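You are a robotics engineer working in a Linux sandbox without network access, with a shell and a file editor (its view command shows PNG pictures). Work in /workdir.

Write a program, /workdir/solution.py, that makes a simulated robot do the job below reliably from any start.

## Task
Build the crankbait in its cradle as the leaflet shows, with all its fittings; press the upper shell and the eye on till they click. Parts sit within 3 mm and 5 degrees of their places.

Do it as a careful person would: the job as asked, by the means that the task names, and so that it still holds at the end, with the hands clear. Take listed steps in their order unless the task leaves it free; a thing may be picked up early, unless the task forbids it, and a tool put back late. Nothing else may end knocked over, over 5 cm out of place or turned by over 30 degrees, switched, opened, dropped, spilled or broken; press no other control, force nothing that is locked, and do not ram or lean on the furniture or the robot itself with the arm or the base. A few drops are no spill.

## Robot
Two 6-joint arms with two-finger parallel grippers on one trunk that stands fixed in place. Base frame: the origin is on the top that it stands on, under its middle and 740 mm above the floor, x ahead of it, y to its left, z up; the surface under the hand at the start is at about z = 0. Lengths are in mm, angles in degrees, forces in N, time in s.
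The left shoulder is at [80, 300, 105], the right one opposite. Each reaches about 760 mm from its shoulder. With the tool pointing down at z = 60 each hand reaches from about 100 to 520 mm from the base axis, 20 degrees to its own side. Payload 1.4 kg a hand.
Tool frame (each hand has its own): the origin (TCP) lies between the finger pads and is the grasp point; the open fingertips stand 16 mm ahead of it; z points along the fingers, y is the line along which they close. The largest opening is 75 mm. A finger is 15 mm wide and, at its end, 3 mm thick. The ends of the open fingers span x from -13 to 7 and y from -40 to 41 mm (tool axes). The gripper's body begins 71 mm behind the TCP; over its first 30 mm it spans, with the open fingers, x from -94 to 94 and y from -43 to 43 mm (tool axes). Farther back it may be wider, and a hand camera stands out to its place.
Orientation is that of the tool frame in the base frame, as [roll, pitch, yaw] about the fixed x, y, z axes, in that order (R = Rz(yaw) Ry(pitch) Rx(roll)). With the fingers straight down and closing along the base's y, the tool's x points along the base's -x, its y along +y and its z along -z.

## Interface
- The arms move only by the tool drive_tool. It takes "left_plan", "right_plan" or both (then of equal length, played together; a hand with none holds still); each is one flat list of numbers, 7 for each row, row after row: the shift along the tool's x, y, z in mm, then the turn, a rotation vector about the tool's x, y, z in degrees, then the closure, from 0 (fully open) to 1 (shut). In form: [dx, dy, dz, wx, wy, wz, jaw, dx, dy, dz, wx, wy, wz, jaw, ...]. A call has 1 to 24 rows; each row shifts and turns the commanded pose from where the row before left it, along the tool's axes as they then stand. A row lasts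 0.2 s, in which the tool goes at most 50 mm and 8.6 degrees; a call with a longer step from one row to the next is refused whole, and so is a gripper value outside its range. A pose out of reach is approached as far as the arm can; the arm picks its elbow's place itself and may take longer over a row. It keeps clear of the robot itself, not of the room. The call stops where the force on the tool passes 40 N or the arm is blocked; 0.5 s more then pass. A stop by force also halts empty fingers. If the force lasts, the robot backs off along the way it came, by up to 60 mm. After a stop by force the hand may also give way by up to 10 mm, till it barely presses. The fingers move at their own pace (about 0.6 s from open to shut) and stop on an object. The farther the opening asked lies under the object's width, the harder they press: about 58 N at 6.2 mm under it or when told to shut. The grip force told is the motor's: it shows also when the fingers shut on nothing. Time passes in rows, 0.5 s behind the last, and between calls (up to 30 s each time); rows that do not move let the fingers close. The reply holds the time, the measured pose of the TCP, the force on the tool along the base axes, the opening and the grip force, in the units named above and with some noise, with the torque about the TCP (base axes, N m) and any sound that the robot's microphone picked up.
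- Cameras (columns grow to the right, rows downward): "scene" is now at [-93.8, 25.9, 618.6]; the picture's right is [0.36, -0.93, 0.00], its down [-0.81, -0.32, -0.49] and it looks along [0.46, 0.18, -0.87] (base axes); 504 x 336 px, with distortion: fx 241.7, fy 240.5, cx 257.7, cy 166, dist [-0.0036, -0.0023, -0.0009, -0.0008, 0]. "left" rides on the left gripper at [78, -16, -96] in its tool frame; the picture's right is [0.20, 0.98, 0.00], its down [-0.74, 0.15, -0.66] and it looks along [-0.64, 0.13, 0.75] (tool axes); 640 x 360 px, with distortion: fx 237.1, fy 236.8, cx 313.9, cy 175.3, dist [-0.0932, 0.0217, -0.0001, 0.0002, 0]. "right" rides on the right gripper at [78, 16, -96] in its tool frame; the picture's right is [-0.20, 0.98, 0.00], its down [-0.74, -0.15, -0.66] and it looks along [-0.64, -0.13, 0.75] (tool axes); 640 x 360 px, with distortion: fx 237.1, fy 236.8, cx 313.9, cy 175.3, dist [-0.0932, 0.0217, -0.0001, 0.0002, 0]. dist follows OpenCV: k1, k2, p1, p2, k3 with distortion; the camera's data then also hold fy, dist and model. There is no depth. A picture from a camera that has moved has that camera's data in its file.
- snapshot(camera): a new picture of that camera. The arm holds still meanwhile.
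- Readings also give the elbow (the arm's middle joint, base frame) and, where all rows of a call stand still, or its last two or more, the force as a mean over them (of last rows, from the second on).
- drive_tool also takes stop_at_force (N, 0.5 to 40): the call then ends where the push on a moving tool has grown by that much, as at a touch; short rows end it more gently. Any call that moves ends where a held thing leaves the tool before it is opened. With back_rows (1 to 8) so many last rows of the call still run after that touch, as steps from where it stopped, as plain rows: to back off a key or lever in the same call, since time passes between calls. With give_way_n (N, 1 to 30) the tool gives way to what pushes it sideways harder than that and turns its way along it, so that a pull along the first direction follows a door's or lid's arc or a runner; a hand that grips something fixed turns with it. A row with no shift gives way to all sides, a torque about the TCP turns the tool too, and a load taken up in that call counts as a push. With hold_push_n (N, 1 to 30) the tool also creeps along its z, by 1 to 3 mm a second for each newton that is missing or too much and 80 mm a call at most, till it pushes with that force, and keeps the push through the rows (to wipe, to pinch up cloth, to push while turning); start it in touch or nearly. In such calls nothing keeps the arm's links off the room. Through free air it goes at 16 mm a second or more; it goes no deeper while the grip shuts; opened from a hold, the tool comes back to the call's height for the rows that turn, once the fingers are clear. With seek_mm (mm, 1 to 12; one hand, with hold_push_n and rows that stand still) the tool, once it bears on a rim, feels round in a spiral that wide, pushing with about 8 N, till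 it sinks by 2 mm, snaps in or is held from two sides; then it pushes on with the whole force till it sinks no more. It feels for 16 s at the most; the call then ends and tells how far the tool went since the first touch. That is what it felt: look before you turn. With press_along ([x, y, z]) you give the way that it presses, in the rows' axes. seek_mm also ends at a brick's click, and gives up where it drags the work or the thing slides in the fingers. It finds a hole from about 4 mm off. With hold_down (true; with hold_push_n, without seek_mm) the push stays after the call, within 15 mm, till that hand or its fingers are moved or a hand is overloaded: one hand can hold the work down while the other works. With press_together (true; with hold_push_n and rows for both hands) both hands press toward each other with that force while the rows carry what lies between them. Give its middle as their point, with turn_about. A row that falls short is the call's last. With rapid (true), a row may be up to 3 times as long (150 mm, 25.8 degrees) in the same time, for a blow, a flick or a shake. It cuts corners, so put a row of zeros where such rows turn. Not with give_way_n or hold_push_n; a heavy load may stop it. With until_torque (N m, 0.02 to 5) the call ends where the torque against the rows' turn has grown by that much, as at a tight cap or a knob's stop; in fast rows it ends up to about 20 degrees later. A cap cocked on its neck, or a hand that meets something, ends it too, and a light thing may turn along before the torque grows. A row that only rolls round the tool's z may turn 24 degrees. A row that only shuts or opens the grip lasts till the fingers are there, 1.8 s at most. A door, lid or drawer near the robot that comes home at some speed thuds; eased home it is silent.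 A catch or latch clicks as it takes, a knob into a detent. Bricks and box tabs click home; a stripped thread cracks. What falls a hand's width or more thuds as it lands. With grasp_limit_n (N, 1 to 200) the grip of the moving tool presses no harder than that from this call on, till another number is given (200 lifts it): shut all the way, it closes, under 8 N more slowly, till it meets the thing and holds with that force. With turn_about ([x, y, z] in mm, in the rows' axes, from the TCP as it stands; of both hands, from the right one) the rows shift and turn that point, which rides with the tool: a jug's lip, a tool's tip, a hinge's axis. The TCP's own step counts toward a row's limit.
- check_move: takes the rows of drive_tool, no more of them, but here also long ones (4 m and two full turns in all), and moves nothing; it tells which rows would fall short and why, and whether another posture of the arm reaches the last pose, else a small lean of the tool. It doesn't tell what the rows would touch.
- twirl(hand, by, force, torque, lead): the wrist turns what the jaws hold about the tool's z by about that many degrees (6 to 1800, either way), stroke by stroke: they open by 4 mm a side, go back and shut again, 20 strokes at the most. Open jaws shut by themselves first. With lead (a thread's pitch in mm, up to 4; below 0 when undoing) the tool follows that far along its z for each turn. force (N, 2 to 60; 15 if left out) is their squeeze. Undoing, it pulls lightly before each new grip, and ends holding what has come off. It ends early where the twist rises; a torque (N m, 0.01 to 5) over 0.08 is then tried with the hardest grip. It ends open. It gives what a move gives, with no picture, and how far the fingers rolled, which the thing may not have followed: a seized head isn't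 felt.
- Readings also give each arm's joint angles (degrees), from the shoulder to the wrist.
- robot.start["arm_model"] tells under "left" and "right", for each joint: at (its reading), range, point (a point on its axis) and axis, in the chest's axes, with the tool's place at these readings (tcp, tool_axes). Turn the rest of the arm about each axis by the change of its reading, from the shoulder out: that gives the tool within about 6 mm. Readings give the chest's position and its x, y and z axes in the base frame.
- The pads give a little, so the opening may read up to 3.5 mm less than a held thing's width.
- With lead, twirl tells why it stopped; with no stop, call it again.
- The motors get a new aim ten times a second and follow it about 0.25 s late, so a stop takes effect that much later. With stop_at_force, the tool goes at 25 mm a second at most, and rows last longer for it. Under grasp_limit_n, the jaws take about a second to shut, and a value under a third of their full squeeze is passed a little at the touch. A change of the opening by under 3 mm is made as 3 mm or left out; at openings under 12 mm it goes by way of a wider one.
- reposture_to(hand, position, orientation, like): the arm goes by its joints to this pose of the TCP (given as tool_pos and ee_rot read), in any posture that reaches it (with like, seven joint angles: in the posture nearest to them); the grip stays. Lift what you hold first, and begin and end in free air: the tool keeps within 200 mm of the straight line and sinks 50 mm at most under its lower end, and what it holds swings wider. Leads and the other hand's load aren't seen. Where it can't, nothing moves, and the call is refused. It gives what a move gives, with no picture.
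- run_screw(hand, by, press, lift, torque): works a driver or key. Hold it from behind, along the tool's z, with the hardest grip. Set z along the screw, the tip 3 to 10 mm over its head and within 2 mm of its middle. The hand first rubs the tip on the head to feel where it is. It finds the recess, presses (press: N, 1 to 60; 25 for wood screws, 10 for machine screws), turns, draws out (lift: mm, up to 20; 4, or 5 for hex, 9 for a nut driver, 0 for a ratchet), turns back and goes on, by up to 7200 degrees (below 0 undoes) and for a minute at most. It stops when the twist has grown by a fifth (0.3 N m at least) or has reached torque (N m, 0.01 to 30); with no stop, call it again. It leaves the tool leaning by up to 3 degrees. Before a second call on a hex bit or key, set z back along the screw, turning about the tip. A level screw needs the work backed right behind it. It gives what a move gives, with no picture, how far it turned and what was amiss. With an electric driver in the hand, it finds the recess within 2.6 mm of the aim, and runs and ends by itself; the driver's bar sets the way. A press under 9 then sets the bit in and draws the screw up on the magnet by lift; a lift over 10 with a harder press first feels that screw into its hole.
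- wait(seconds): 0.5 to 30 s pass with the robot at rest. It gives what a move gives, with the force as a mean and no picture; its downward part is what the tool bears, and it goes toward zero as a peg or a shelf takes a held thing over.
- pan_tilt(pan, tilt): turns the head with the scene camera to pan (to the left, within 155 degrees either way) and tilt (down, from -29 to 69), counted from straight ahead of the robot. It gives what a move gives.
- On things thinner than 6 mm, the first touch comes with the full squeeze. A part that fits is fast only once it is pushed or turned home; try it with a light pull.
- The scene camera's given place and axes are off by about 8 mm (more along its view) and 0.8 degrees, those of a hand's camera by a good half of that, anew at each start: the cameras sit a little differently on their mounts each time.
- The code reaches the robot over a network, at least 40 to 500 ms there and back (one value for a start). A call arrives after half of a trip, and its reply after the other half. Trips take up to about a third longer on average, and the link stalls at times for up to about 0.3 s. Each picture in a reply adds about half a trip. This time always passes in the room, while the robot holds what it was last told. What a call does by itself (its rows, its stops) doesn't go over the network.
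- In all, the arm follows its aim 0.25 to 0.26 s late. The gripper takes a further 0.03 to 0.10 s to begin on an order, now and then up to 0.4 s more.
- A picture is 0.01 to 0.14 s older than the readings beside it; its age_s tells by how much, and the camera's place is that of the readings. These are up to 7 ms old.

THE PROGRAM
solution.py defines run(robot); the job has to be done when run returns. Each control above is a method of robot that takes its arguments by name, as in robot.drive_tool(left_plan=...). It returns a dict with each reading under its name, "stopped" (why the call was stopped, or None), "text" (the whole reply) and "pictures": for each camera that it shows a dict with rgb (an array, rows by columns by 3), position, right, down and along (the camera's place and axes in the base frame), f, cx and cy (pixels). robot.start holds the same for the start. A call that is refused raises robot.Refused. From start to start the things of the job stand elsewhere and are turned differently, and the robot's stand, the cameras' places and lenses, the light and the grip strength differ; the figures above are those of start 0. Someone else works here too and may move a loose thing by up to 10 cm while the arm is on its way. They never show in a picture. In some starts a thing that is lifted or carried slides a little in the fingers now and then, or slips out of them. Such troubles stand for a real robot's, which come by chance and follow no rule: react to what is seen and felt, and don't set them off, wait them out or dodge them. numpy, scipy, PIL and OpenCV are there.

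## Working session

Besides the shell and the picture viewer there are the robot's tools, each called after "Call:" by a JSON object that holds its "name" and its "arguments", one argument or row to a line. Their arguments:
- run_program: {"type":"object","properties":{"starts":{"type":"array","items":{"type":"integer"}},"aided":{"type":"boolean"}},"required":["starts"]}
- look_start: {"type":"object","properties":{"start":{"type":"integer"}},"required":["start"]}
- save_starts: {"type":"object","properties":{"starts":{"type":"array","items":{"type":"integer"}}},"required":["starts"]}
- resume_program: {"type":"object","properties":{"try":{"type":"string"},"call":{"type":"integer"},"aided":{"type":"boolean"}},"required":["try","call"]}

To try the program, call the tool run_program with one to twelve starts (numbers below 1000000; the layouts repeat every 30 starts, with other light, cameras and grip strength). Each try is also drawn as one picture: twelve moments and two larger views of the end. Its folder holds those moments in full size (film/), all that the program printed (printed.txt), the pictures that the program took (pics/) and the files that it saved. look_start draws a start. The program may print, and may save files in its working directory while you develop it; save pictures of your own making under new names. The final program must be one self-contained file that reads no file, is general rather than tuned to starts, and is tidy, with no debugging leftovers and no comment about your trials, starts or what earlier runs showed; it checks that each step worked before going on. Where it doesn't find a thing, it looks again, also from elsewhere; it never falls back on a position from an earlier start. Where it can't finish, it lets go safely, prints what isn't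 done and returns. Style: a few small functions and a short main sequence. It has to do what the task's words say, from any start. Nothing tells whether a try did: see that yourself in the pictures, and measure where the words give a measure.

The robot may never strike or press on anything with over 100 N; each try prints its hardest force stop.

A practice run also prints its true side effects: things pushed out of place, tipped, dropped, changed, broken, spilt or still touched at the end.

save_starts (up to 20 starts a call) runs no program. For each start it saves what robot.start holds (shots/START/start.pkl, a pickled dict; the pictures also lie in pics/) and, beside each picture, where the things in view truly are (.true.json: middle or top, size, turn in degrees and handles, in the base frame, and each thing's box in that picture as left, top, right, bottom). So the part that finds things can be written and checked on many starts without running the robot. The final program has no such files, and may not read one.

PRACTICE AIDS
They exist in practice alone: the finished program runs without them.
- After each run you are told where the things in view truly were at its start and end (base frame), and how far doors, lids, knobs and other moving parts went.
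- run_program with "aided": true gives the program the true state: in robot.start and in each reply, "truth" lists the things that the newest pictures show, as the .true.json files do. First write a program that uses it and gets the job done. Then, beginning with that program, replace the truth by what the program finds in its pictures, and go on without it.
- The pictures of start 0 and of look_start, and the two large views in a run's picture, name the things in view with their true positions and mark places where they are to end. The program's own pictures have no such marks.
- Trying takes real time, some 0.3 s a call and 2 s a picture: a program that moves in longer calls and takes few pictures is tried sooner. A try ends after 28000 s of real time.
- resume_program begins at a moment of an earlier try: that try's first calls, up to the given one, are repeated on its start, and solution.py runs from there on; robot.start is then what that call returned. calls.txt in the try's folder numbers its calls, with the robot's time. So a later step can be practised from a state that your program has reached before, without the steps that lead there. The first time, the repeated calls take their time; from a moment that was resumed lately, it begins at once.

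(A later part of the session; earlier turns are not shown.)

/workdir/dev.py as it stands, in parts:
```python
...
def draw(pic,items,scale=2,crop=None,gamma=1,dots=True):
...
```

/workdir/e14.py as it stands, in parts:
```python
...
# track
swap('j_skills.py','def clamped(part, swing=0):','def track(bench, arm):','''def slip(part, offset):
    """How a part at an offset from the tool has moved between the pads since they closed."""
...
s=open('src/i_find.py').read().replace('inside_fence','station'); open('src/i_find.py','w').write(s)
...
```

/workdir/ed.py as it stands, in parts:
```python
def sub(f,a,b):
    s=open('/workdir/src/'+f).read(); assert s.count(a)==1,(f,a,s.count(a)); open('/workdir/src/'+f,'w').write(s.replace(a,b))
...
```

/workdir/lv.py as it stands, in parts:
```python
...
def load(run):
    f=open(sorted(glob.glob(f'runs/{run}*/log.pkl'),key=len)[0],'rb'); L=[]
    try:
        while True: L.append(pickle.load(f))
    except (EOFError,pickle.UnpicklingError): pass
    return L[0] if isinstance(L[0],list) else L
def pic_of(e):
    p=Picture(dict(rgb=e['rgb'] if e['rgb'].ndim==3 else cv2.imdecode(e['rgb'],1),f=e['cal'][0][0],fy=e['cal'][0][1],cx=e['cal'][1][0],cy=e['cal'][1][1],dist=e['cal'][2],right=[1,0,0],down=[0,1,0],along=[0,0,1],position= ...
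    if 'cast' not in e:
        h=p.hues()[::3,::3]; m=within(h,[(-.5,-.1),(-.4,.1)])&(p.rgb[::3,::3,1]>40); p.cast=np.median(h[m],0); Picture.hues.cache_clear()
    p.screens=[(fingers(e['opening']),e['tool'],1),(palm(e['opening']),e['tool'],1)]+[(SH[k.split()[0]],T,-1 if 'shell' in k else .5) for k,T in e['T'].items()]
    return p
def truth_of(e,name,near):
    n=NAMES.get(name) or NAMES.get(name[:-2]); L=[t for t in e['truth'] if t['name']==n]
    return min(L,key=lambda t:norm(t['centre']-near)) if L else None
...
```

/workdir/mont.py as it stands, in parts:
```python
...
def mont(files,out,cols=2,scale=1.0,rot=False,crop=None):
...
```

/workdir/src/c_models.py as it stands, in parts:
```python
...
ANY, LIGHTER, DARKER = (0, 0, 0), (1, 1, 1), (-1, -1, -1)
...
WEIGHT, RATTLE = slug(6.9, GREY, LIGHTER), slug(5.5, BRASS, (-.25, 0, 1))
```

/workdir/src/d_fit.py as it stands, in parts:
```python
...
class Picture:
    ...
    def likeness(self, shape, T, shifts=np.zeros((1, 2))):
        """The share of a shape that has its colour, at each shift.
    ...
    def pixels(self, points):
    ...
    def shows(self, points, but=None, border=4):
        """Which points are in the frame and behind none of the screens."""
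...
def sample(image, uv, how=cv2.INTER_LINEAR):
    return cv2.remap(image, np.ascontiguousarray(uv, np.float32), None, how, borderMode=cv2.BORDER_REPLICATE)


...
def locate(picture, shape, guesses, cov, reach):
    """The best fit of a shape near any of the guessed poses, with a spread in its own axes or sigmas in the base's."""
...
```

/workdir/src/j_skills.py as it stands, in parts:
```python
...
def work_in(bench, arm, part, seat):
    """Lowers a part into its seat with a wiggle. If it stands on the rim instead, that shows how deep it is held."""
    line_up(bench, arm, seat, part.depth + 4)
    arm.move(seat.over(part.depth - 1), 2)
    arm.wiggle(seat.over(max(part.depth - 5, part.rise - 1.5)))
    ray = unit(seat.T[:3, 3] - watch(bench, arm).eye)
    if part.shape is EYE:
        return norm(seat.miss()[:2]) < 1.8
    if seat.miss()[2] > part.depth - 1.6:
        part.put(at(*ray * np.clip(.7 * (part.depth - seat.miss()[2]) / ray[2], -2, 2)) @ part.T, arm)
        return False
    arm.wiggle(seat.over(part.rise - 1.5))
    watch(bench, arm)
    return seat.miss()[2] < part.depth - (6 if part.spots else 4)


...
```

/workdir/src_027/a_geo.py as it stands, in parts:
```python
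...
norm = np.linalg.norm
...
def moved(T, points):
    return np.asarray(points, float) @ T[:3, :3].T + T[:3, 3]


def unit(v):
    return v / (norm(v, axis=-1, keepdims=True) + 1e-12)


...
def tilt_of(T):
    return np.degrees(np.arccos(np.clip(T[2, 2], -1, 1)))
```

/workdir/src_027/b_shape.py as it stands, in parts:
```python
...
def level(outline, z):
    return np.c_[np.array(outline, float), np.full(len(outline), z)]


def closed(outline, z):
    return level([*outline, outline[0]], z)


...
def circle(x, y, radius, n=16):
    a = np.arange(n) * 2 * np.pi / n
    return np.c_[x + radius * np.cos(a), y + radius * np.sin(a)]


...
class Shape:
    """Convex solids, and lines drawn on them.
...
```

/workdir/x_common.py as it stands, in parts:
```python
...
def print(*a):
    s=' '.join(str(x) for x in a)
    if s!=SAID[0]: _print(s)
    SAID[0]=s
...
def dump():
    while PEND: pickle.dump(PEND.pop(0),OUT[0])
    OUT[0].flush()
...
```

```bash
cd /workdir && python - <<'E'
from ed import *
sub('j_skills.py',"part.depth - (6 if part.spots else 4)","part.depth - (3 if part.slug else 6 if part.spots else 4)")
E
for r in 111 97 105; do head -8 runs/027_start$r/printed.txt | cut -c1-300; done; python iv.py 027_start111 318 400 | cut -c1-200 | head -40
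```

```text
#65 lower shell; aside #131 weight 1; #175 weight 2; aside #237 rattle 1; #277 rattle 2; work- work- #336 hanger 1; the hanger 1 is not where it was; trying again
hook- hook- #396 hanger 2; #421 lip; #451 fin; #477 upper shell;   #523  heard: snap
#524 eye;   #557  heard: snap
#559 cpu 242 rss ['312']
#59 lower shell; #94 weight 1; #129 weight 2; #167 rattle 1; the rattle 1 is not where it was; trying again
aside no hand can move the rattle 1; trying again
work- #313 rattle 2; #349 hanger 1; hook- #394 hanger 2; #421 lip; #447 fin; #479 upper shell;   #522  heard: snap
#523 eye; seat- work-   #604  heard: snap
#606 cpu 263 rss ['295']
#68 lower shell;   #84 (left hand): the held thing left the tool; 
the lower shell slipped out; trying again
#122 weight 1; #169 weight 2; #206 rattle 1; #248 rattle 2; #280 hanger 1; #308 hanger 2; #335 lip; #362 fin; aside #409 upper shell; aside work-   #493  heard: snap
#494 eye; the fingers missed the eye; trying again
aside aside the eye is not where it was; trying again
seat- the eye is not to be found; trying again
seat- seat- seat- cap
#850 cpu 450 rss ['326']
318 track<hover<insert l F1 cl s0.88 belief [ 1.5  0.2 41.5] rot [-1.  0. 75.] | true [ 1. -3. 40.] y-47 t10
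320 watch<line_up<work_in l F-1 cl  belief [ 0.1  3.  14.8] rot [ 0.  0. 75.] | true [-0.  0. 14.] y-46 t10
322 watch<line_up<work_in l F1 cl  belief [-0.3  2.3 14.9] rot [ 0.  0. 75.] | true [-1. -1. 14.] y-46 t10
324 watch<line_up<work_in l F-0 cl  belief [ 1.2  1.8 14.9] rot [-0. -0. 75.] | true [ 1. -1. 14.] y-46 t10
327 watch<work_in<g l F-1 cl  belief [0.4 2.3 5.2] rot [-0. -0. 75.] | true [-0.  0.  4.] y-46 t10
329 watch<work_in<g l F-0 cl  belief [0.4 2.2 2. ] rot [ 0.  0. 75.] | true [-0. -1.  2.] y-46 t10
334 view<seated<g l F-0 cl  belief [-0.  0.  0.] rot [0. 0. 0.] | true [-0. -2. -0.] y-47 t0
336 view<seated<g l F-0 cl  belief [-0.  0.  0.] rot [0. 0. 0.] | true [-0. -2. -0.] y-47 t0
339 refit<pick<advance l F-1 cbl s0.94 belief [ -33.1 -133.4    1.3] rot [  -0.   -0. -110.] | true [ -34. -134.    1.] y-111 t0
341 refit<pick<advance l F-0 cbl s0.31 belief [ -33.  -133.8    1.3] rot [   0.   -0. -111.] | true [ -34. -134.    1.] y-111 t0
344 view<examine<find l F1 cbl s0.90 belief [ -33.2 -133.8    1.3] rot [   0.   -0. -111.] | true [ -34. -134.    1.] y-111 t0
346 view<examine<find l F1 b s0.98 belief [ -33.1 -133.6    0.2] rot [  -1.    1. -110.] | true [ -34. -134.    1.] y-111 t0
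349 refit<pick<advance l F-1 cbl s0.98 belief [ -33.1 -133.9    1.2] rot [  -0.   -0. -110.] | true [ -34. -134.    1.] y-111 t0
352 refit<pick<advance l F0 cbl s0.80 belief [ -33.6 -133.8    2.6] rot [   0.   -0. -111.] | true [ -34. -134.    1.] y-111 t0
356 pick<advance<advance l F0 cbl  belief [ -33.5 -133.8    2.1] rot [  -2.   -0. -110.] | true [ -34. -135.    1.] y-107 t3
358 track<pick<advance l F-1 cbl s0.18 belief [ -33.6 -135.    37.7] rot [  -2.   -0. -110.] | true [ -34. -135.   37.] y-107 t3
360 track<hover<insert l F-0 cl s0.80 belief [ 1.7 -1.9 36.7] rot [ 0.  0. -1.] | true [ 0. -1. 36.] y3 t2
362 watch<line_up<hook_in l F0 cl  belief [-0.7 -1.3 10.8] rot [-11.   6.   0.] | true [-2. -0. 10.] y1 t12
364 watch<line_up<hook_in l F-1 cl  belief [-1.5 -2.4  9.3] rot [-11.   6.  -0.] | true [-3. -1.  8.] y1 t12
366 watch<line_up<hook_in l F0 cl  belief [-3.2 -2.5  9.5] rot [-11.   6.  -0.] | true [-4. -2.  8.] y1 t13
368 watch<line_up<hook_in l F-0 cl  belief [-0.8 -1.7  9. ] rot [-11.   6.  -0.] | true [-2. -1.  8.] y1 t13
370 watch<hook_in<g l F5 cl  belief [ 1.  -0.6  0.4] rot [-0. -0. -0.] | true [ 1.  1. -0.] y1 t4
374 track<hover<insert l F-0 cl s0.67 belief [ 3.2 -0.6 38.2] rot [-1. -0. -0.] | true [ 3.  1. 38.] y1 t4
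377 watch<line_up<hook_in l F0 cl  belief [-3.6 -0.8  8. ] rot [-11.   6.   0.] | true [-4.  1.  6.] y3 t12
379 watch<hook_in<g l F6 cl  belief [ 0.8 -1.   0. ] rot [-1.  0.  0.] | true [ 1.  1. -0.] y2 t10
383 track<hover<insert l F-1 cl s0.94 belief [ 1.1  0.7 34.8] rot [-1.  0.  0.] | true [ 1.  3. 35.] y2 t11
385 watch<line_up<hook_in l F-0 cl  belief [-4.8 -1.5  8.3] rot [-11.   6.   0.] | true [-5. -0.  7.] y-1 t7
387 watch<line_up<hook_in l F-1 cl  belief [-3.4 -1.7 10. ] rot [-11.   6.  -0.] | true [-4. -0.  8.] y-1 t7
389 watch<hook_in<g l F5 cl  belief [ 0.6 -0.5  1. ] rot [-1.  1.  1.] | true [1. 1. 1.] y-1 t12
394 view<seated<g l F-2 cl  belief [ 0. -0.  0.] rot [0. 0. 0.] | true [-1.  1. -0.] y1 t0
396 view<seated<g l F-0 cbl s0.84 belief [ 0. -0.  0.] rot [0. 0. 0.] | true [-1.  1. -0.] y1 t0
399 refit<pick<advance l F-2 cbl s0.96 belief [ -92.6 -185.9    1.3] rot [  -0.   -0. -110.] | true [ -95. -186.    1.] y-111 t0
```

```bash
cd /workdir && python lv.py 027_start97 167 285 | cut -c1-190 | head -60
```

```text
#167 weight 2 view<seated<g l tip [270.5 175.2  93.6] o60.5 F0.8 cbl fit [264.1 185.4  13.7] y-0.6 t5.7 s0.98 n140 true [259, 188, 23] y-26 t0
  >> seated True
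#171 rattle 1 view<examine<find r tip [ 318.4 -261.8   80.7] o24.5 F-0.6 b fit [ 299.2 -234.    18.3] y1.3 t3.2 s1.00 n92 true [295, -232, 22] y172 t0
#173 rattle 1 view<examine<find r tip [ 303.5 -221.8   58.8] o24.5 F0.6 b fit [ 299.3 -235.1   13.7] y1.4 t3.5 s0.84 n92 true [295, -232, 22] y172 t0
#177 rattle 1 refit<pick<advance r tip [ 298.6 -231.4   61.1] o24.5 F1.1 b fit [ 299.5 -234.5   12. ] y-103.6 t0.0 s0.00 n0 true [295, -232, 22] y172 t0
#180 rattle 1 view<examine<find r tip [ 290.8 -260.3   73.7] o24.5 F-1.5 b fit [ 302.8 -250.6   16. ] y78.5 t89.1 s0.28 n78 true [295, -232, 22] y172 t0
#182 rattle 1 view<examine<find r tip [ 286.9 -238.3   74.8] o24.5 F0.2 cb fit [ 299.5 -233.8   11.4] y3.9 t1.1 s0.94 n94 true [295, -232, 22] y172 t0
#185 rattle 1 refit<pick<advance r tip [ 298.  -232.7   60.2] o24.5 F-0.7 b fit [ 299.7 -233.9   12. ] y-71.1 t0.0 s0.00 n0 true [295, -232, 22] y172 t0
#188 rattle 1 view<examine<find r tip [ 297.1 -262.7   78.1] o24.5 F0.7 b fit [ 299.4 -236.2   14.4] y29.6 t89.8 s0.20 n77 true [295, -232, 22] y172 t0
#190 rattle 1 view<examine<find r tip [ 292.8 -238.    82.7] o24.5 F0.3 cbl fit [ 298.6 -234.    12.4] y-71.1 t0.3 s0.95 n92 true [295, -232, 22] y172 t0
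#192 rattle 1 view<examine<find r tip [ 302.4 -237.9   82.6] o24.5 F-1.1 b fit [ 298.9 -233.7   12.6] y-66.3 t0.6 s0.69 n92 true [295, -232, 22] y172 t0
#195 rattle 1 refit<pick<advance r tip [ 299.2 -233.8   58.3] o24.5 F1.0 b fit [ 300.7 -234.5   12. ] y146.5 t0.0 s0.65 n92 true [295, -232, 22] y172 t0
#197 rattle 1 refit<pick<advance r tip [ 300.8 -234.9   42.6] o24.5 F-0.2 b fit [ 299.4 -233.8   12. ] y146.9 t0.1 s0.85 n92 true [295, -232, 22] y172 t0
#200 rattle 1 pick<advance<advance r tip [ 299.5 -236.4   23.2] o9.5 F-1.1 b 
#202 rattle 1 track<pick<advance r tip [ 299.  -236.8   58.8] o9.5 F-0.5 b fit [ 292.3 -232.6   48.4] y146.3 t24.0 s0.00 n0 true [294, -234, 58] y173 t1
#205 rattle 1 track<set_down<g r tip [155.2   1.7  29.5] o9.5 F-1.3 c fit [156.9   0.7  18.2] y-29.3 t1.0 s0.99 n45 true [150, 2, 29] y-3 t1
#207 rattle 1 track<set_down<g r tip [158.3   1.   15.2] o9.5 F-0.3 c fit [159.9  -0.    3.8] y-30.1 t0.3 s0.98 n45 true [153, 1, 14] y-4 t0
  >> set_down 
#213 rattle 1 view<examine<find r tip [185.4 -19.2  55.6] o21.5 F-1.9 cl fit [252.  157.9  16.5] y-65.3 t90.0 s0.50 n41 true [152, -1, 10] y-4 t0
#215 rattle 1 view<examine<find r tip [280.9 137.1  78.3] o21.5 F-0.5 cbl fit [249.3 161.3  15. ] y-65.4 t89.8 s0.92 n32 true [152, -1, 10] y-4 t0
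#220 rattle 1 view<examine<find l tip [309.4  79.9  59.5] o60.5 F-0.2 cbl fit [249.4 161.1  15.3] y-30.3 t87.9 s0.75 n37 true [152, -1, 10] y-4 t0
#223 rattle 1 view<examine<find l tip [260.8 128.5  73.2] o60.5 F0.8 cl fit [269.8 215.2  17.3] y-2.6 t89.7 s0.76 n39 true [152, -1, 10] y-4 t0
#225 rattle 1 view<examine<find l tip [286.2 216.3  78.8] o60.5 F1.3 cbl fit [269.6 213.   15.5] y0.0 t90.0 s0.00 n0 true [152, -1, 10] y-4 t0
#228 rattle 1 view<examine<find l tip [337.7 263.5  61.1] o60.5 F-1.2 cl fit [282.9 426.6  15.6] y-24.8 t91.3 s0.32 n88 true [152, -1, 10] y-4 t0
#230 rattle 1 view<examine<find l tip [346.3 206.2  66.4] o60.5 F-0.5 cl fit [370.6 406.6  10.8] y-93.7 t90.5 s1.00 n18 true [152, -1, 10] y-4 t0
#232 rattle 1 view<examine<find l tip [380.9 426.5  69.7] o60.5 F0.5  fit [361.  389.8   6.9] y130.4 t89.6 s0.98 n27 true [152, -1, 10] y-4 t0
#235 rattle 1 view<survey<take_stock l tip [240.8 -18.3 153.5] o60.5 F1.9 cbl 
#237 rattle 1 view<survey<take_stock l tip [329.1 419.1 157.9] o60.5 F0.9  
#239 rattle 1 view<survey<take_stock l tip [415.  125.3 155.8] o60.5 F-2.0 cl 
#241 rattle 1 view<survey<take_stock l tip [326.  574.8 152.7] o60.5 F-0.5 c 
#243 rattle 1 view<survey<take_stock l tip [103.1 112.4 119.2] o60.5 F0.7 cl 
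#245 rattle 1 view<survey<take_stock l tip [ 24.4 608.4 154.2] o60.5 F-0.2  
#248 rattle 1 view<survey<take_stock l tip [178.2 220.7  87.9] o60.5 F1.3 cl 
#250 rattle 1 view<survey<take_stock l tip [401.1 222.5 139.4] o60.5 F-2.3 cl 
#252 rattle 1 view<survey<take_stock l tip [417.1  60.2 158.6] o60.5 F-0.6 cbl 
#254 rattle 1 view<survey<take_stock l tip [282.6 354.3  90.7] o60.5 F1.3  
#258 rattle 1 view<survey<take_stock r tip [ 436.4 -260.4  161.9] o21.5 F-0.1 b 
#260 rattle 1 view<survey<take_stock r tip [ 203.8 -130.6   98.4] o21.5 F-0.3 cbl fit [160.7  -6.5   5.3] y36.3 t89.3 s0.68 n92 true [152, -1, 10] y-4 t0
#262 rattle 1 view<survey<take_stock r tip [ 208.3 -367.9   98.8] o21.5 F-0.1  
#264 rattle 1 view<survey<take_stock r tip [ 412.8 -143.8  154.1] o21.5 F-1.9 cb 
#266 rattle 1 view<examine<find r tip [156.7  14.6  72.2] o21.5 F-1.1 cl fit [158.9  -2.2   3.3] y4.4 t1.2 s0.97 n92 true [152, -1, 10] y-4 t0
#269 rattle 1 view<examine<find r tip [155.4  -2.4  78.4] o21.5 F-0.7 bl fit [158.5  -1.4   0.8] y4.9 t1.4 s0.96 n92 true [152, -1, 10] y-4 t0
#273 rattle 1 refit<pick<advance l tip [158.   -4.5  49.5] o22.5 F1.0 cbl fit [159.1  -1.3   0. ] y-11.0 t0.0 s0.93 n92 true [152, -1, 10] y-4 t0
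#275 rattle 1 refit<pick<advance l tip [157.8  -1.5  30.3] o22.5 F0.9 cbl fit [159.2  -1.4   0. ] y-11.0 t0.0 s0.95 n92 true [152, -1, 10] y-4 t0
#278 rattle 1 pick<advance<advance l tip [158.   -0.6  12.6] o9.5 F-0.4 cbl 
#280 rattle 1 track<pick<advance l tip [158.   -0.6  46.7] o9.5 F-0.2 cbl fit [159.3  -1.   34.1] y-10.9 t0.2 s0.97 n31 true [153, 0, 44] y-4 t0
#282 rattle 1 track<hover<insert l tip [289.1 182.9  65.4] o9.5 F0.2 cl fit [290.5 183.6  52.7] y29.7 t0.9 s0.87 n27 true [283, 186, 63] y36 t1
#284 rattle 1 watch<line_up<work_in l tip [285.  186.8  39.8] o9.5 F0.3 cl 
```

```bash
cd /workdir && python - <<'E'
from lv import *
L=load('027_start97'); ims=[]
for e in L:
    if e['kind']=='look' and e['n'] in(177,185,213,215):
        p=pic_of(e); t=truth_of(e,'rattle 1',e['T']['rattle 1'][:3,3]); 
        T=e['T']['rattle 1']
        print(e['n'],[(f[0],f[1][:3,3].round(),round(tilt_of(f[1])),round(f[2],2),f[3]) for f in e['fits'] if f[0] and f[0][0]=='RATTLE'][:9], p.shows(moved(T,RATTLE.inner),but=RATTLE).mean(), p.likeness(RATTLE,T))
        ims.append(draw(p,[(RATTLE,T)],1))
mont(ims,'v/a.png',2)
E
```

```text
177 [(['RATTLE'], array([ 299., -235.,   12.]), 0, 0.0, 0)] 1.0 [0.]
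185 [(['RATTLE'], array([ 300., -234.,   12.]), 0, 0.0, 0)] 1.0 [0.]
213 [(['RATTLE'], array([159.,  -1.,  -1.]), 0, 0.0, 0), (['RATTLE'], array([159.,  -1.,  -0.]), 0, 0.0, 0), (['RATTLE'], array([149.,  -1.,   6.]), 90, 0.0, 0), (['RATTLE'], array([243., 157.,  10.]), 0, 0.0, 0), (['RATTLE'], array([230., 157.,  19.]), 90, np.float64(0.32), 62), (['RATTLE'], array([258., 154.,   8.]), 1, np.float64(0.06), 94), (['RATTLE'], array([252., 158.,  17.]), 90, np.float64(0.5), 41)] 1.0 [0.]
215 [(['RATTLE'], array([249., 161.,  15.]), 90, np.float64(0.92), 32)] 0.3333333333333333 [0.]
```

View /workdir/v/a.png

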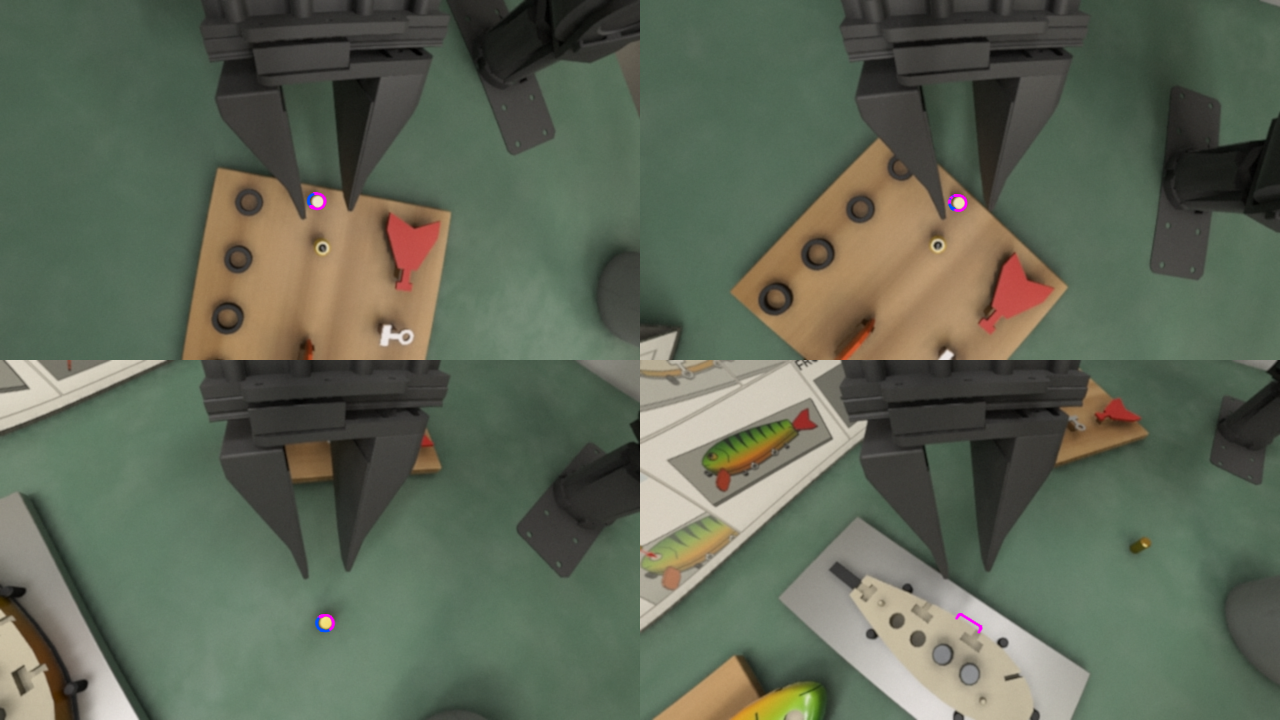

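```bash
cd /workdir && cat > t19.py <<'E'
from lv import *
out=[]
for d in sorted(glob.glob('runs/02[4-7]_start*')):
    try: L=load(d[5:])
    except Exception: continue
    for e in L:
        if e['kind']=='look' and e['tag'].startswith('rattle') and ('refit' in e['where'] or 'examine' in e['where']) and e['tag'] in e['T']:
            T=e['T'][e['tag']]; t=truth_of(e,e['tag'],T[:3,3])
            if t and t['tilt']<5 and norm(moved(T,RATTLE.middle)-t['centre'])<14: out.append((d[5:],e))
pickle.dump(out,open('rattles.pkl','wb')); print(len(out))
E
python t19.py; cat > t20.py <<'E'
from lv import *
ims=[]
for run,e in pickle.load(open('rattles.pkl','rb')):
    p=pic_of(e); T=e['T'][e['tag']]; p.screens=[s for s in p.screens if s[0] is not RATTLE]
    sq=unit(p.eye-T[:3,3])@T[:3,2]
    f=locate(p,RATTLE.loose,[T],(4,4,2,2,2,2),12)
    uv=p.pixels(moved(T,level(circle(0,0,2,8),20))); c=sample(np.float32(p.rgb),uv[:,None])[:,0].mean(0)
    if f.score<.7 or sq>.97:
        print(run,e['n'],e['where'][:12],'sq %.3f'%sq,'s %.2f n%d'%(f.score,f.count),'like %.2f'%p.likeness(RATTLE.loose,T)[0],c.round())
        if f.score<.7: ims.append(draw(p,[],5,(p.pixels(moved(T,[0,0,10])),40,40),1))
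mont(ims,'v/a.png',8)
E
python t20.py | head -70
```

```text
364
024_start30 226 view<examine sq 0.996 s 0.00 n0 like 0.00 [178. 161.  95.]
024_start30 238 refit<pick<a sq 0.985 s 0.69 n84 like 0.69 [245. 255. 246.]
024_start30 240 refit<pick<a sq 0.981 s 0.87 n92 like 0.77 [234. 255. 248.]
024_start30 285 refit<pick<a sq 0.984 s 0.96 n92 like 1.00 [226. 205.  86.]
024_start30 288 refit<pick<a sq 0.981 s 0.88 n92 like 1.00 [220. 196.  79.]
024_start35 179 view<examine sq 0.989 s 1.00 n92 like 0.62 [182. 145.  81.]
024_start35 184 refit<pick<a sq 0.976 s 0.86 n92 like 1.00 [228. 182.  71.]
024_start35 186 refit<pick<a sq 0.975 s 0.86 n92 like 1.00 [227. 179.  69.]
024_start35 217 view<examine sq 0.979 s 0.87 n92 like 0.58 [97. 78. 30.]
024_start35 240 view<examine sq 0.991 s 0.82 n92 like 0.81 [255. 255. 227.]
024_start35 246 refit<pick<a sq 0.973 s 0.89 n92 like 0.90 [233. 188.  75.]
024_start37 160 view<examine sq 0.992 s 0.93 n92 like 0.67 [186. 148.  58.]
024_start37 165 refit<pick<a sq 0.997 s 0.81 n92 like 0.48 [247. 240. 148.]
024_start37 167 refit<pick<a sq 0.995 s 0.74 n92 like 0.10 [242. 234. 147.]
024_start37 197 view<examine sq 0.990 s 0.70 n92 like 0.35 [253. 227. 122.]
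024_start37 199 view<examine sq 0.730 s 0.62 n91 like 0.94 [141. 100.  36.]
024_start41 162 view<examine sq 0.998 s 0.46 n92 like 0.46 [218. 215. 191.]
024_start41 170 refit<pick<a sq 0.971 s 0.97 n92 like 0.81 [255. 238. 115.]
024_start41 210 refit<pick<a sq 0.996 s 0.86 n92 like 0.83 [244. 247. 248.]
024_start41 212 refit<pick<a sq 0.992 s 0.58 n92 like 0.85 [252. 254. 254.]
024_start51 252 view<examine sq 0.995 s 0.99 n92 like 0.85 [255. 255. 238.]
024_start51 292 view<examine sq 0.823 s 0.63 n92 like 1.00 [207. 168.  75.]
024_start51 297 refit<pick<a sq 0.987 s 0.87 n92 like 0.83 [254. 252. 159.]
024_start51 301 refit<pick<a sq 0.987 s 0.72 n88 like 0.85 [255. 255. 145.]
024_start51 358 view<examine sq 0.974 s 0.99 n92 like 0.48 [177. 153.  70.]
024_start59 212 view<examine sq 0.995 s 0.96 n92 like 0.96 [234. 195.  80.]
024_start59 217 refit<pick<a sq 0.983 s 0.97 n84 like 1.00 [253. 215.  80.]
024_start59 219 refit<pick<a sq 0.983 s 0.89 n92 like 0.94 [252. 207.  76.]
024_start59 285 view<examine sq 0.975 s 0.99 n92 like 0.44 [156. 132.  57.]
024_start59 290 refit<pick<a sq 0.983 s 0.86 n92 like 0.71 [254. 233. 105.]
024_start59 292 refit<pick<a sq 0.983 s 0.82 n92 like 0.83 [254. 249. 119.]
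024_start59 315 view<examine sq 0.982 s 0.91 n92 like 0.88 [254. 227. 107.]
024_start59 322 view<examine sq 0.998 s 0.84 n92 like 0.58 [251. 228. 112.]
025_start30 193 view<examine sq 0.996 s 0.24 n92 like 0.15 [224. 214. 126.]
025_start30 233 view<examine sq 0.998 s 0.34 n92 like 0.83 [240. 254. 248.]
025_start30 240 refit<pick<a sq 0.991 s 0.77 n92 like 0.79 [234. 255. 184.]
025_start30 242 refit<pick<a sq 0.991 s 0.80 n92 like 0.83 [240. 255. 207.]
025_start30 302 view<examine sq 0.971 s 0.88 n92 like 0.96 [226. 198.  79.]
025_start30 307 refit<pick<a sq 0.991 s 0.82 n92 like 0.77 [244. 245. 140.]
025_start30 310 refit<pick<a sq 0.989 s 0.75 n92 like 0.88 [246. 253. 150.]
025_start31 209 view<examine sq 0.992 s 0.99 n92 like 0.88 [142. 102.  37.]
025_start31 243 view<examine sq 0.981 s 0.72 n92 like 0.69 [255. 255. 183.]
025_start32 199 view<examine sq 0.987 s 1.00 n92 like 0.92 [186. 148.  58.]
025_start32 204 refit<pick<a sq 0.997 s 0.25 n92 like 0.00 [235. 234. 166.]
025_start32 207 view<examine sq 0.995 s 0.97 n92 like 0.48 [244. 226. 122.]
025_start32 212 refit<pick<a sq 0.997 s 0.12 n92 like 0.02 [221. 222. 148.]
025_start32 215 view<examine sq 0.994 s 0.97 n92 like 0.17 [237. 233. 142.]
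025_start32 220 refit<pick<a sq 0.997 s 0.75 n92 like 0.85 [241. 244. 187.]
025_start32 222 refit<pick<a sq 0.994 s 0.79 n92 like 0.81 [240. 244. 210.]
025_start32 254 view<examine sq 0.971 s 0.86 n92 like 0.44 [153. 126.  53.]
025_start32 261 refit<pick<a sq 0.955 s 0.68 n92 like 0.88 [195. 152.  59.]
025_start36 529 view<examine sq 0.998 s 0.34 n92 like 0.33 [153. 148. 122.]
025_start40 241 view<examine sq 0.987 s 0.92 n92 like 0.44 [121.  97.  42.]
025_start40 247 view<examine sq 0.985 s 0.24 n92 like 0.04 [231. 226. 192.]
025_start40 275 view<examine sq 0.992 s 0.67 n92 like 0.85 [255. 255. 240.]
025_start40 281 refit<pick<a sq 0.972 s 0.96 n92 like 0.92 [193. 146.  53.]
025_start40 307 view<examine sq 0.146 s 0.00 n0 like 0.04 [151. 118.  82.]
025_start40 309 view<examine sq -0.461 s 0.29 n86 like 0.83 [135. 104.  43.]
025_start40 314 refit<pick<a sq 0.921 s 0.63 n92 like 1.00 [73. 51. 13.]
025_start40 316 refit<pick<a sq 0.903 s 0.60 n92 like 1.00 [37. 26.  4.]
025_start41 176 view<examine sq 0.994 s 0.51 n92 like 0.83 [251. 251. 242.]
025_start41 184 refit<pick<a sq 0.973 s 0.96 n92 like 0.44 [254. 227. 117.]
025_start41 219 refit<pick<a sq 0.996 s 0.44 n92 like 0.90 [255. 254. 254.]
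025_start41 221 refit<pick<a sq 0.992 s 0.36 n92 like 0.83 [254. 254. 255.]
025_start41 224 view<examine sq 0.975 s 0.89 n92 like 0.52 [248. 237. 134.]
025_start41 229 refit<pick<a sq 0.996 s 0.42 n92 like 0.83 [252. 255. 253.]
025_start41 232 view<examine sq 0.977 s 0.96 n92 like 0.81 [254. 251. 151.]
025_start41 237 refit<pick<a sq 0.992 s 0.83 n92 like 0.79 [245. 249. 240.]
025_start41 239 refit<pick<a sq 0.993 s 0.82 n92 like 0.83 [244. 248. 245.]
025_start41 241 refit<pick<a sq 0.992 s 0.68 n92 like 0.79 [255. 255. 254.]Exception ignored on flushing sys.stdout:
BrokenPipeError: [Errno 32] Broken pipe
```

View /workdir/v/a.png

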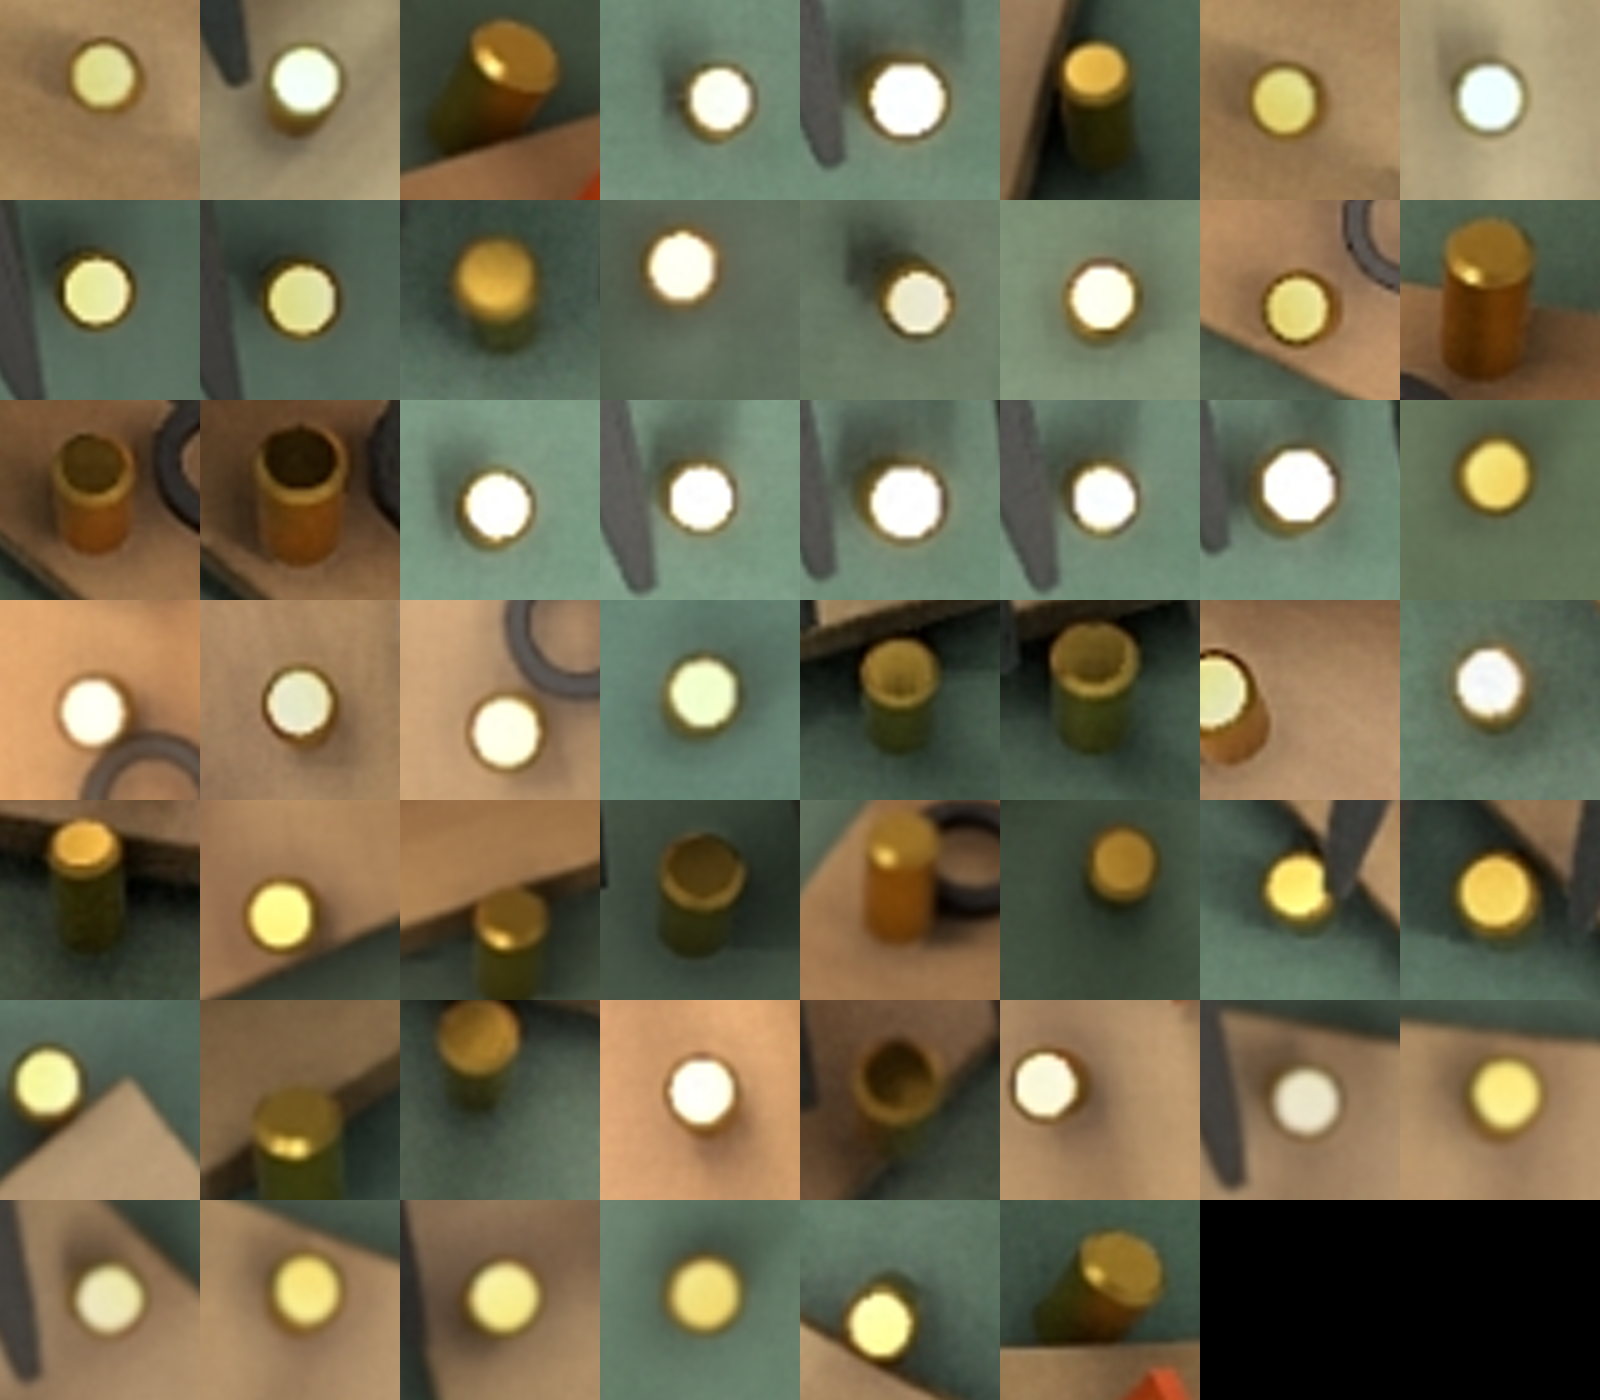

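```bash
cd /workdir && cat > t21.py <<'E'
from lv import *
body=RATTLE.solids
def mk(tint,lines,kind='glossy',col=None):
    s=Shape(col,body,tint,lines,.8); s.kind=kind; s.bleed=.55; return s
disc=lambda r:[(closed(circle(0,0,r,24),20),DARKER)]
V={'std':RATTLE,'nocol':mk((-.25,0,1),[]),'disc':mk(None,disc(4.4),'plain'),'discg':mk(None,disc(4.4)),'both':mk((-.25,0,1),disc(4.4)),'both2':mk((-.25,0,1),2*disc(4.4))}
R=[];P=[]
for run,e in pickle.load(open('rattles.pkl','rb')):
    p=pic_of(e); T=e['T'][e['tag']]; p.screens=[s for s in p.screens if s[0] is not RATTLE]
    sq=unit(p.eye-T[:3,3])@T[:3,2]
    if sq<.9 or tilt_of(T)>10: continue
    f=[locate(p,S,[T],(4,4,.3,.1,.1,2),12) for S in V.values()]
    R.append([sq]+[x.score for x in f]); P.append([norm((x.T-f[4].T)[:2,3]) for x in f])
R=np.array(R);P=np.array(P); print(list(V))
for a,b in[(.9,.95),(.95,.97),(.97,.98),(.98,.99),(.99,.995),(.995,1)]:
    k=(R[:,0]>a)&(R[:,0]<=b); print(a,k.sum(),'mean',R[k,1:].mean(0),'p10',np.percentile(R[k,1:],10,axis=0),'min',R[k,1:].min(0),'d90',np.percentile(P[k],90,axis=0))
E
python t21.py
```

```text
['std', 'nocol', 'disc', 'discg', 'both', 'both2']
0.9 52 mean [0.89 0.89 0.69 0.69 0.77 0.71] p10 [0.69 0.69 0.31 0.31 0.56 0.48] min [0.5  0.5  0.09 0.09 0.4  0.29] d90 [0.12 0.12 8.52 8.52 0.   0.3 ]
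0.95 68 mean [0.87 0.87 0.88 0.88 0.82 0.8 ] p10 [0.75 0.75 0.58 0.58 0.68 0.65] min [0.58 0.58 0.25 0.25 0.44 0.33] d90 [0.13 0.13 1.26 1.26 0.   0.34]
0.97 30 mean [0.87 0.87 0.98 0.98 0.84 0.84] p10 [0.71 0.71 1.   0.94 0.75 0.73] min [0.52 0.52 0.63 0.63 0.49 0.55] d90 [0.13 0.13 0.47 0.61 0.   0.39]
0.98 40 mean [0.77 0.79 1.   0.97 0.78 0.78] p10 [0.52 0.58 1.   0.93 0.62 0.61] min [0.12 0.36 0.97 0.55 0.55 0.55] d90 [1.28 1.28 0.64 0.65 0.   0.38]
0.99 39 mean [0.72 0.76 0.99 0.87 0.74 0.72] p10 [0.44 0.53 0.93 0.61 0.57 0.53] min [0.12 0.12 0.87 0.25 0.42 0.37] d90 [0.84 0.84 1.1  1.25 0.   1.04]
0.995 24 mean [0.53 0.73 0.99 0.87 0.7  0.72] p10 [0.   0.27 0.99 0.55 0.42 0.44] min [0.   0.13 0.92 0.2  0.27 0.23] d90 [2.38 1.79 1.21 1.63 0.   1.01]
```

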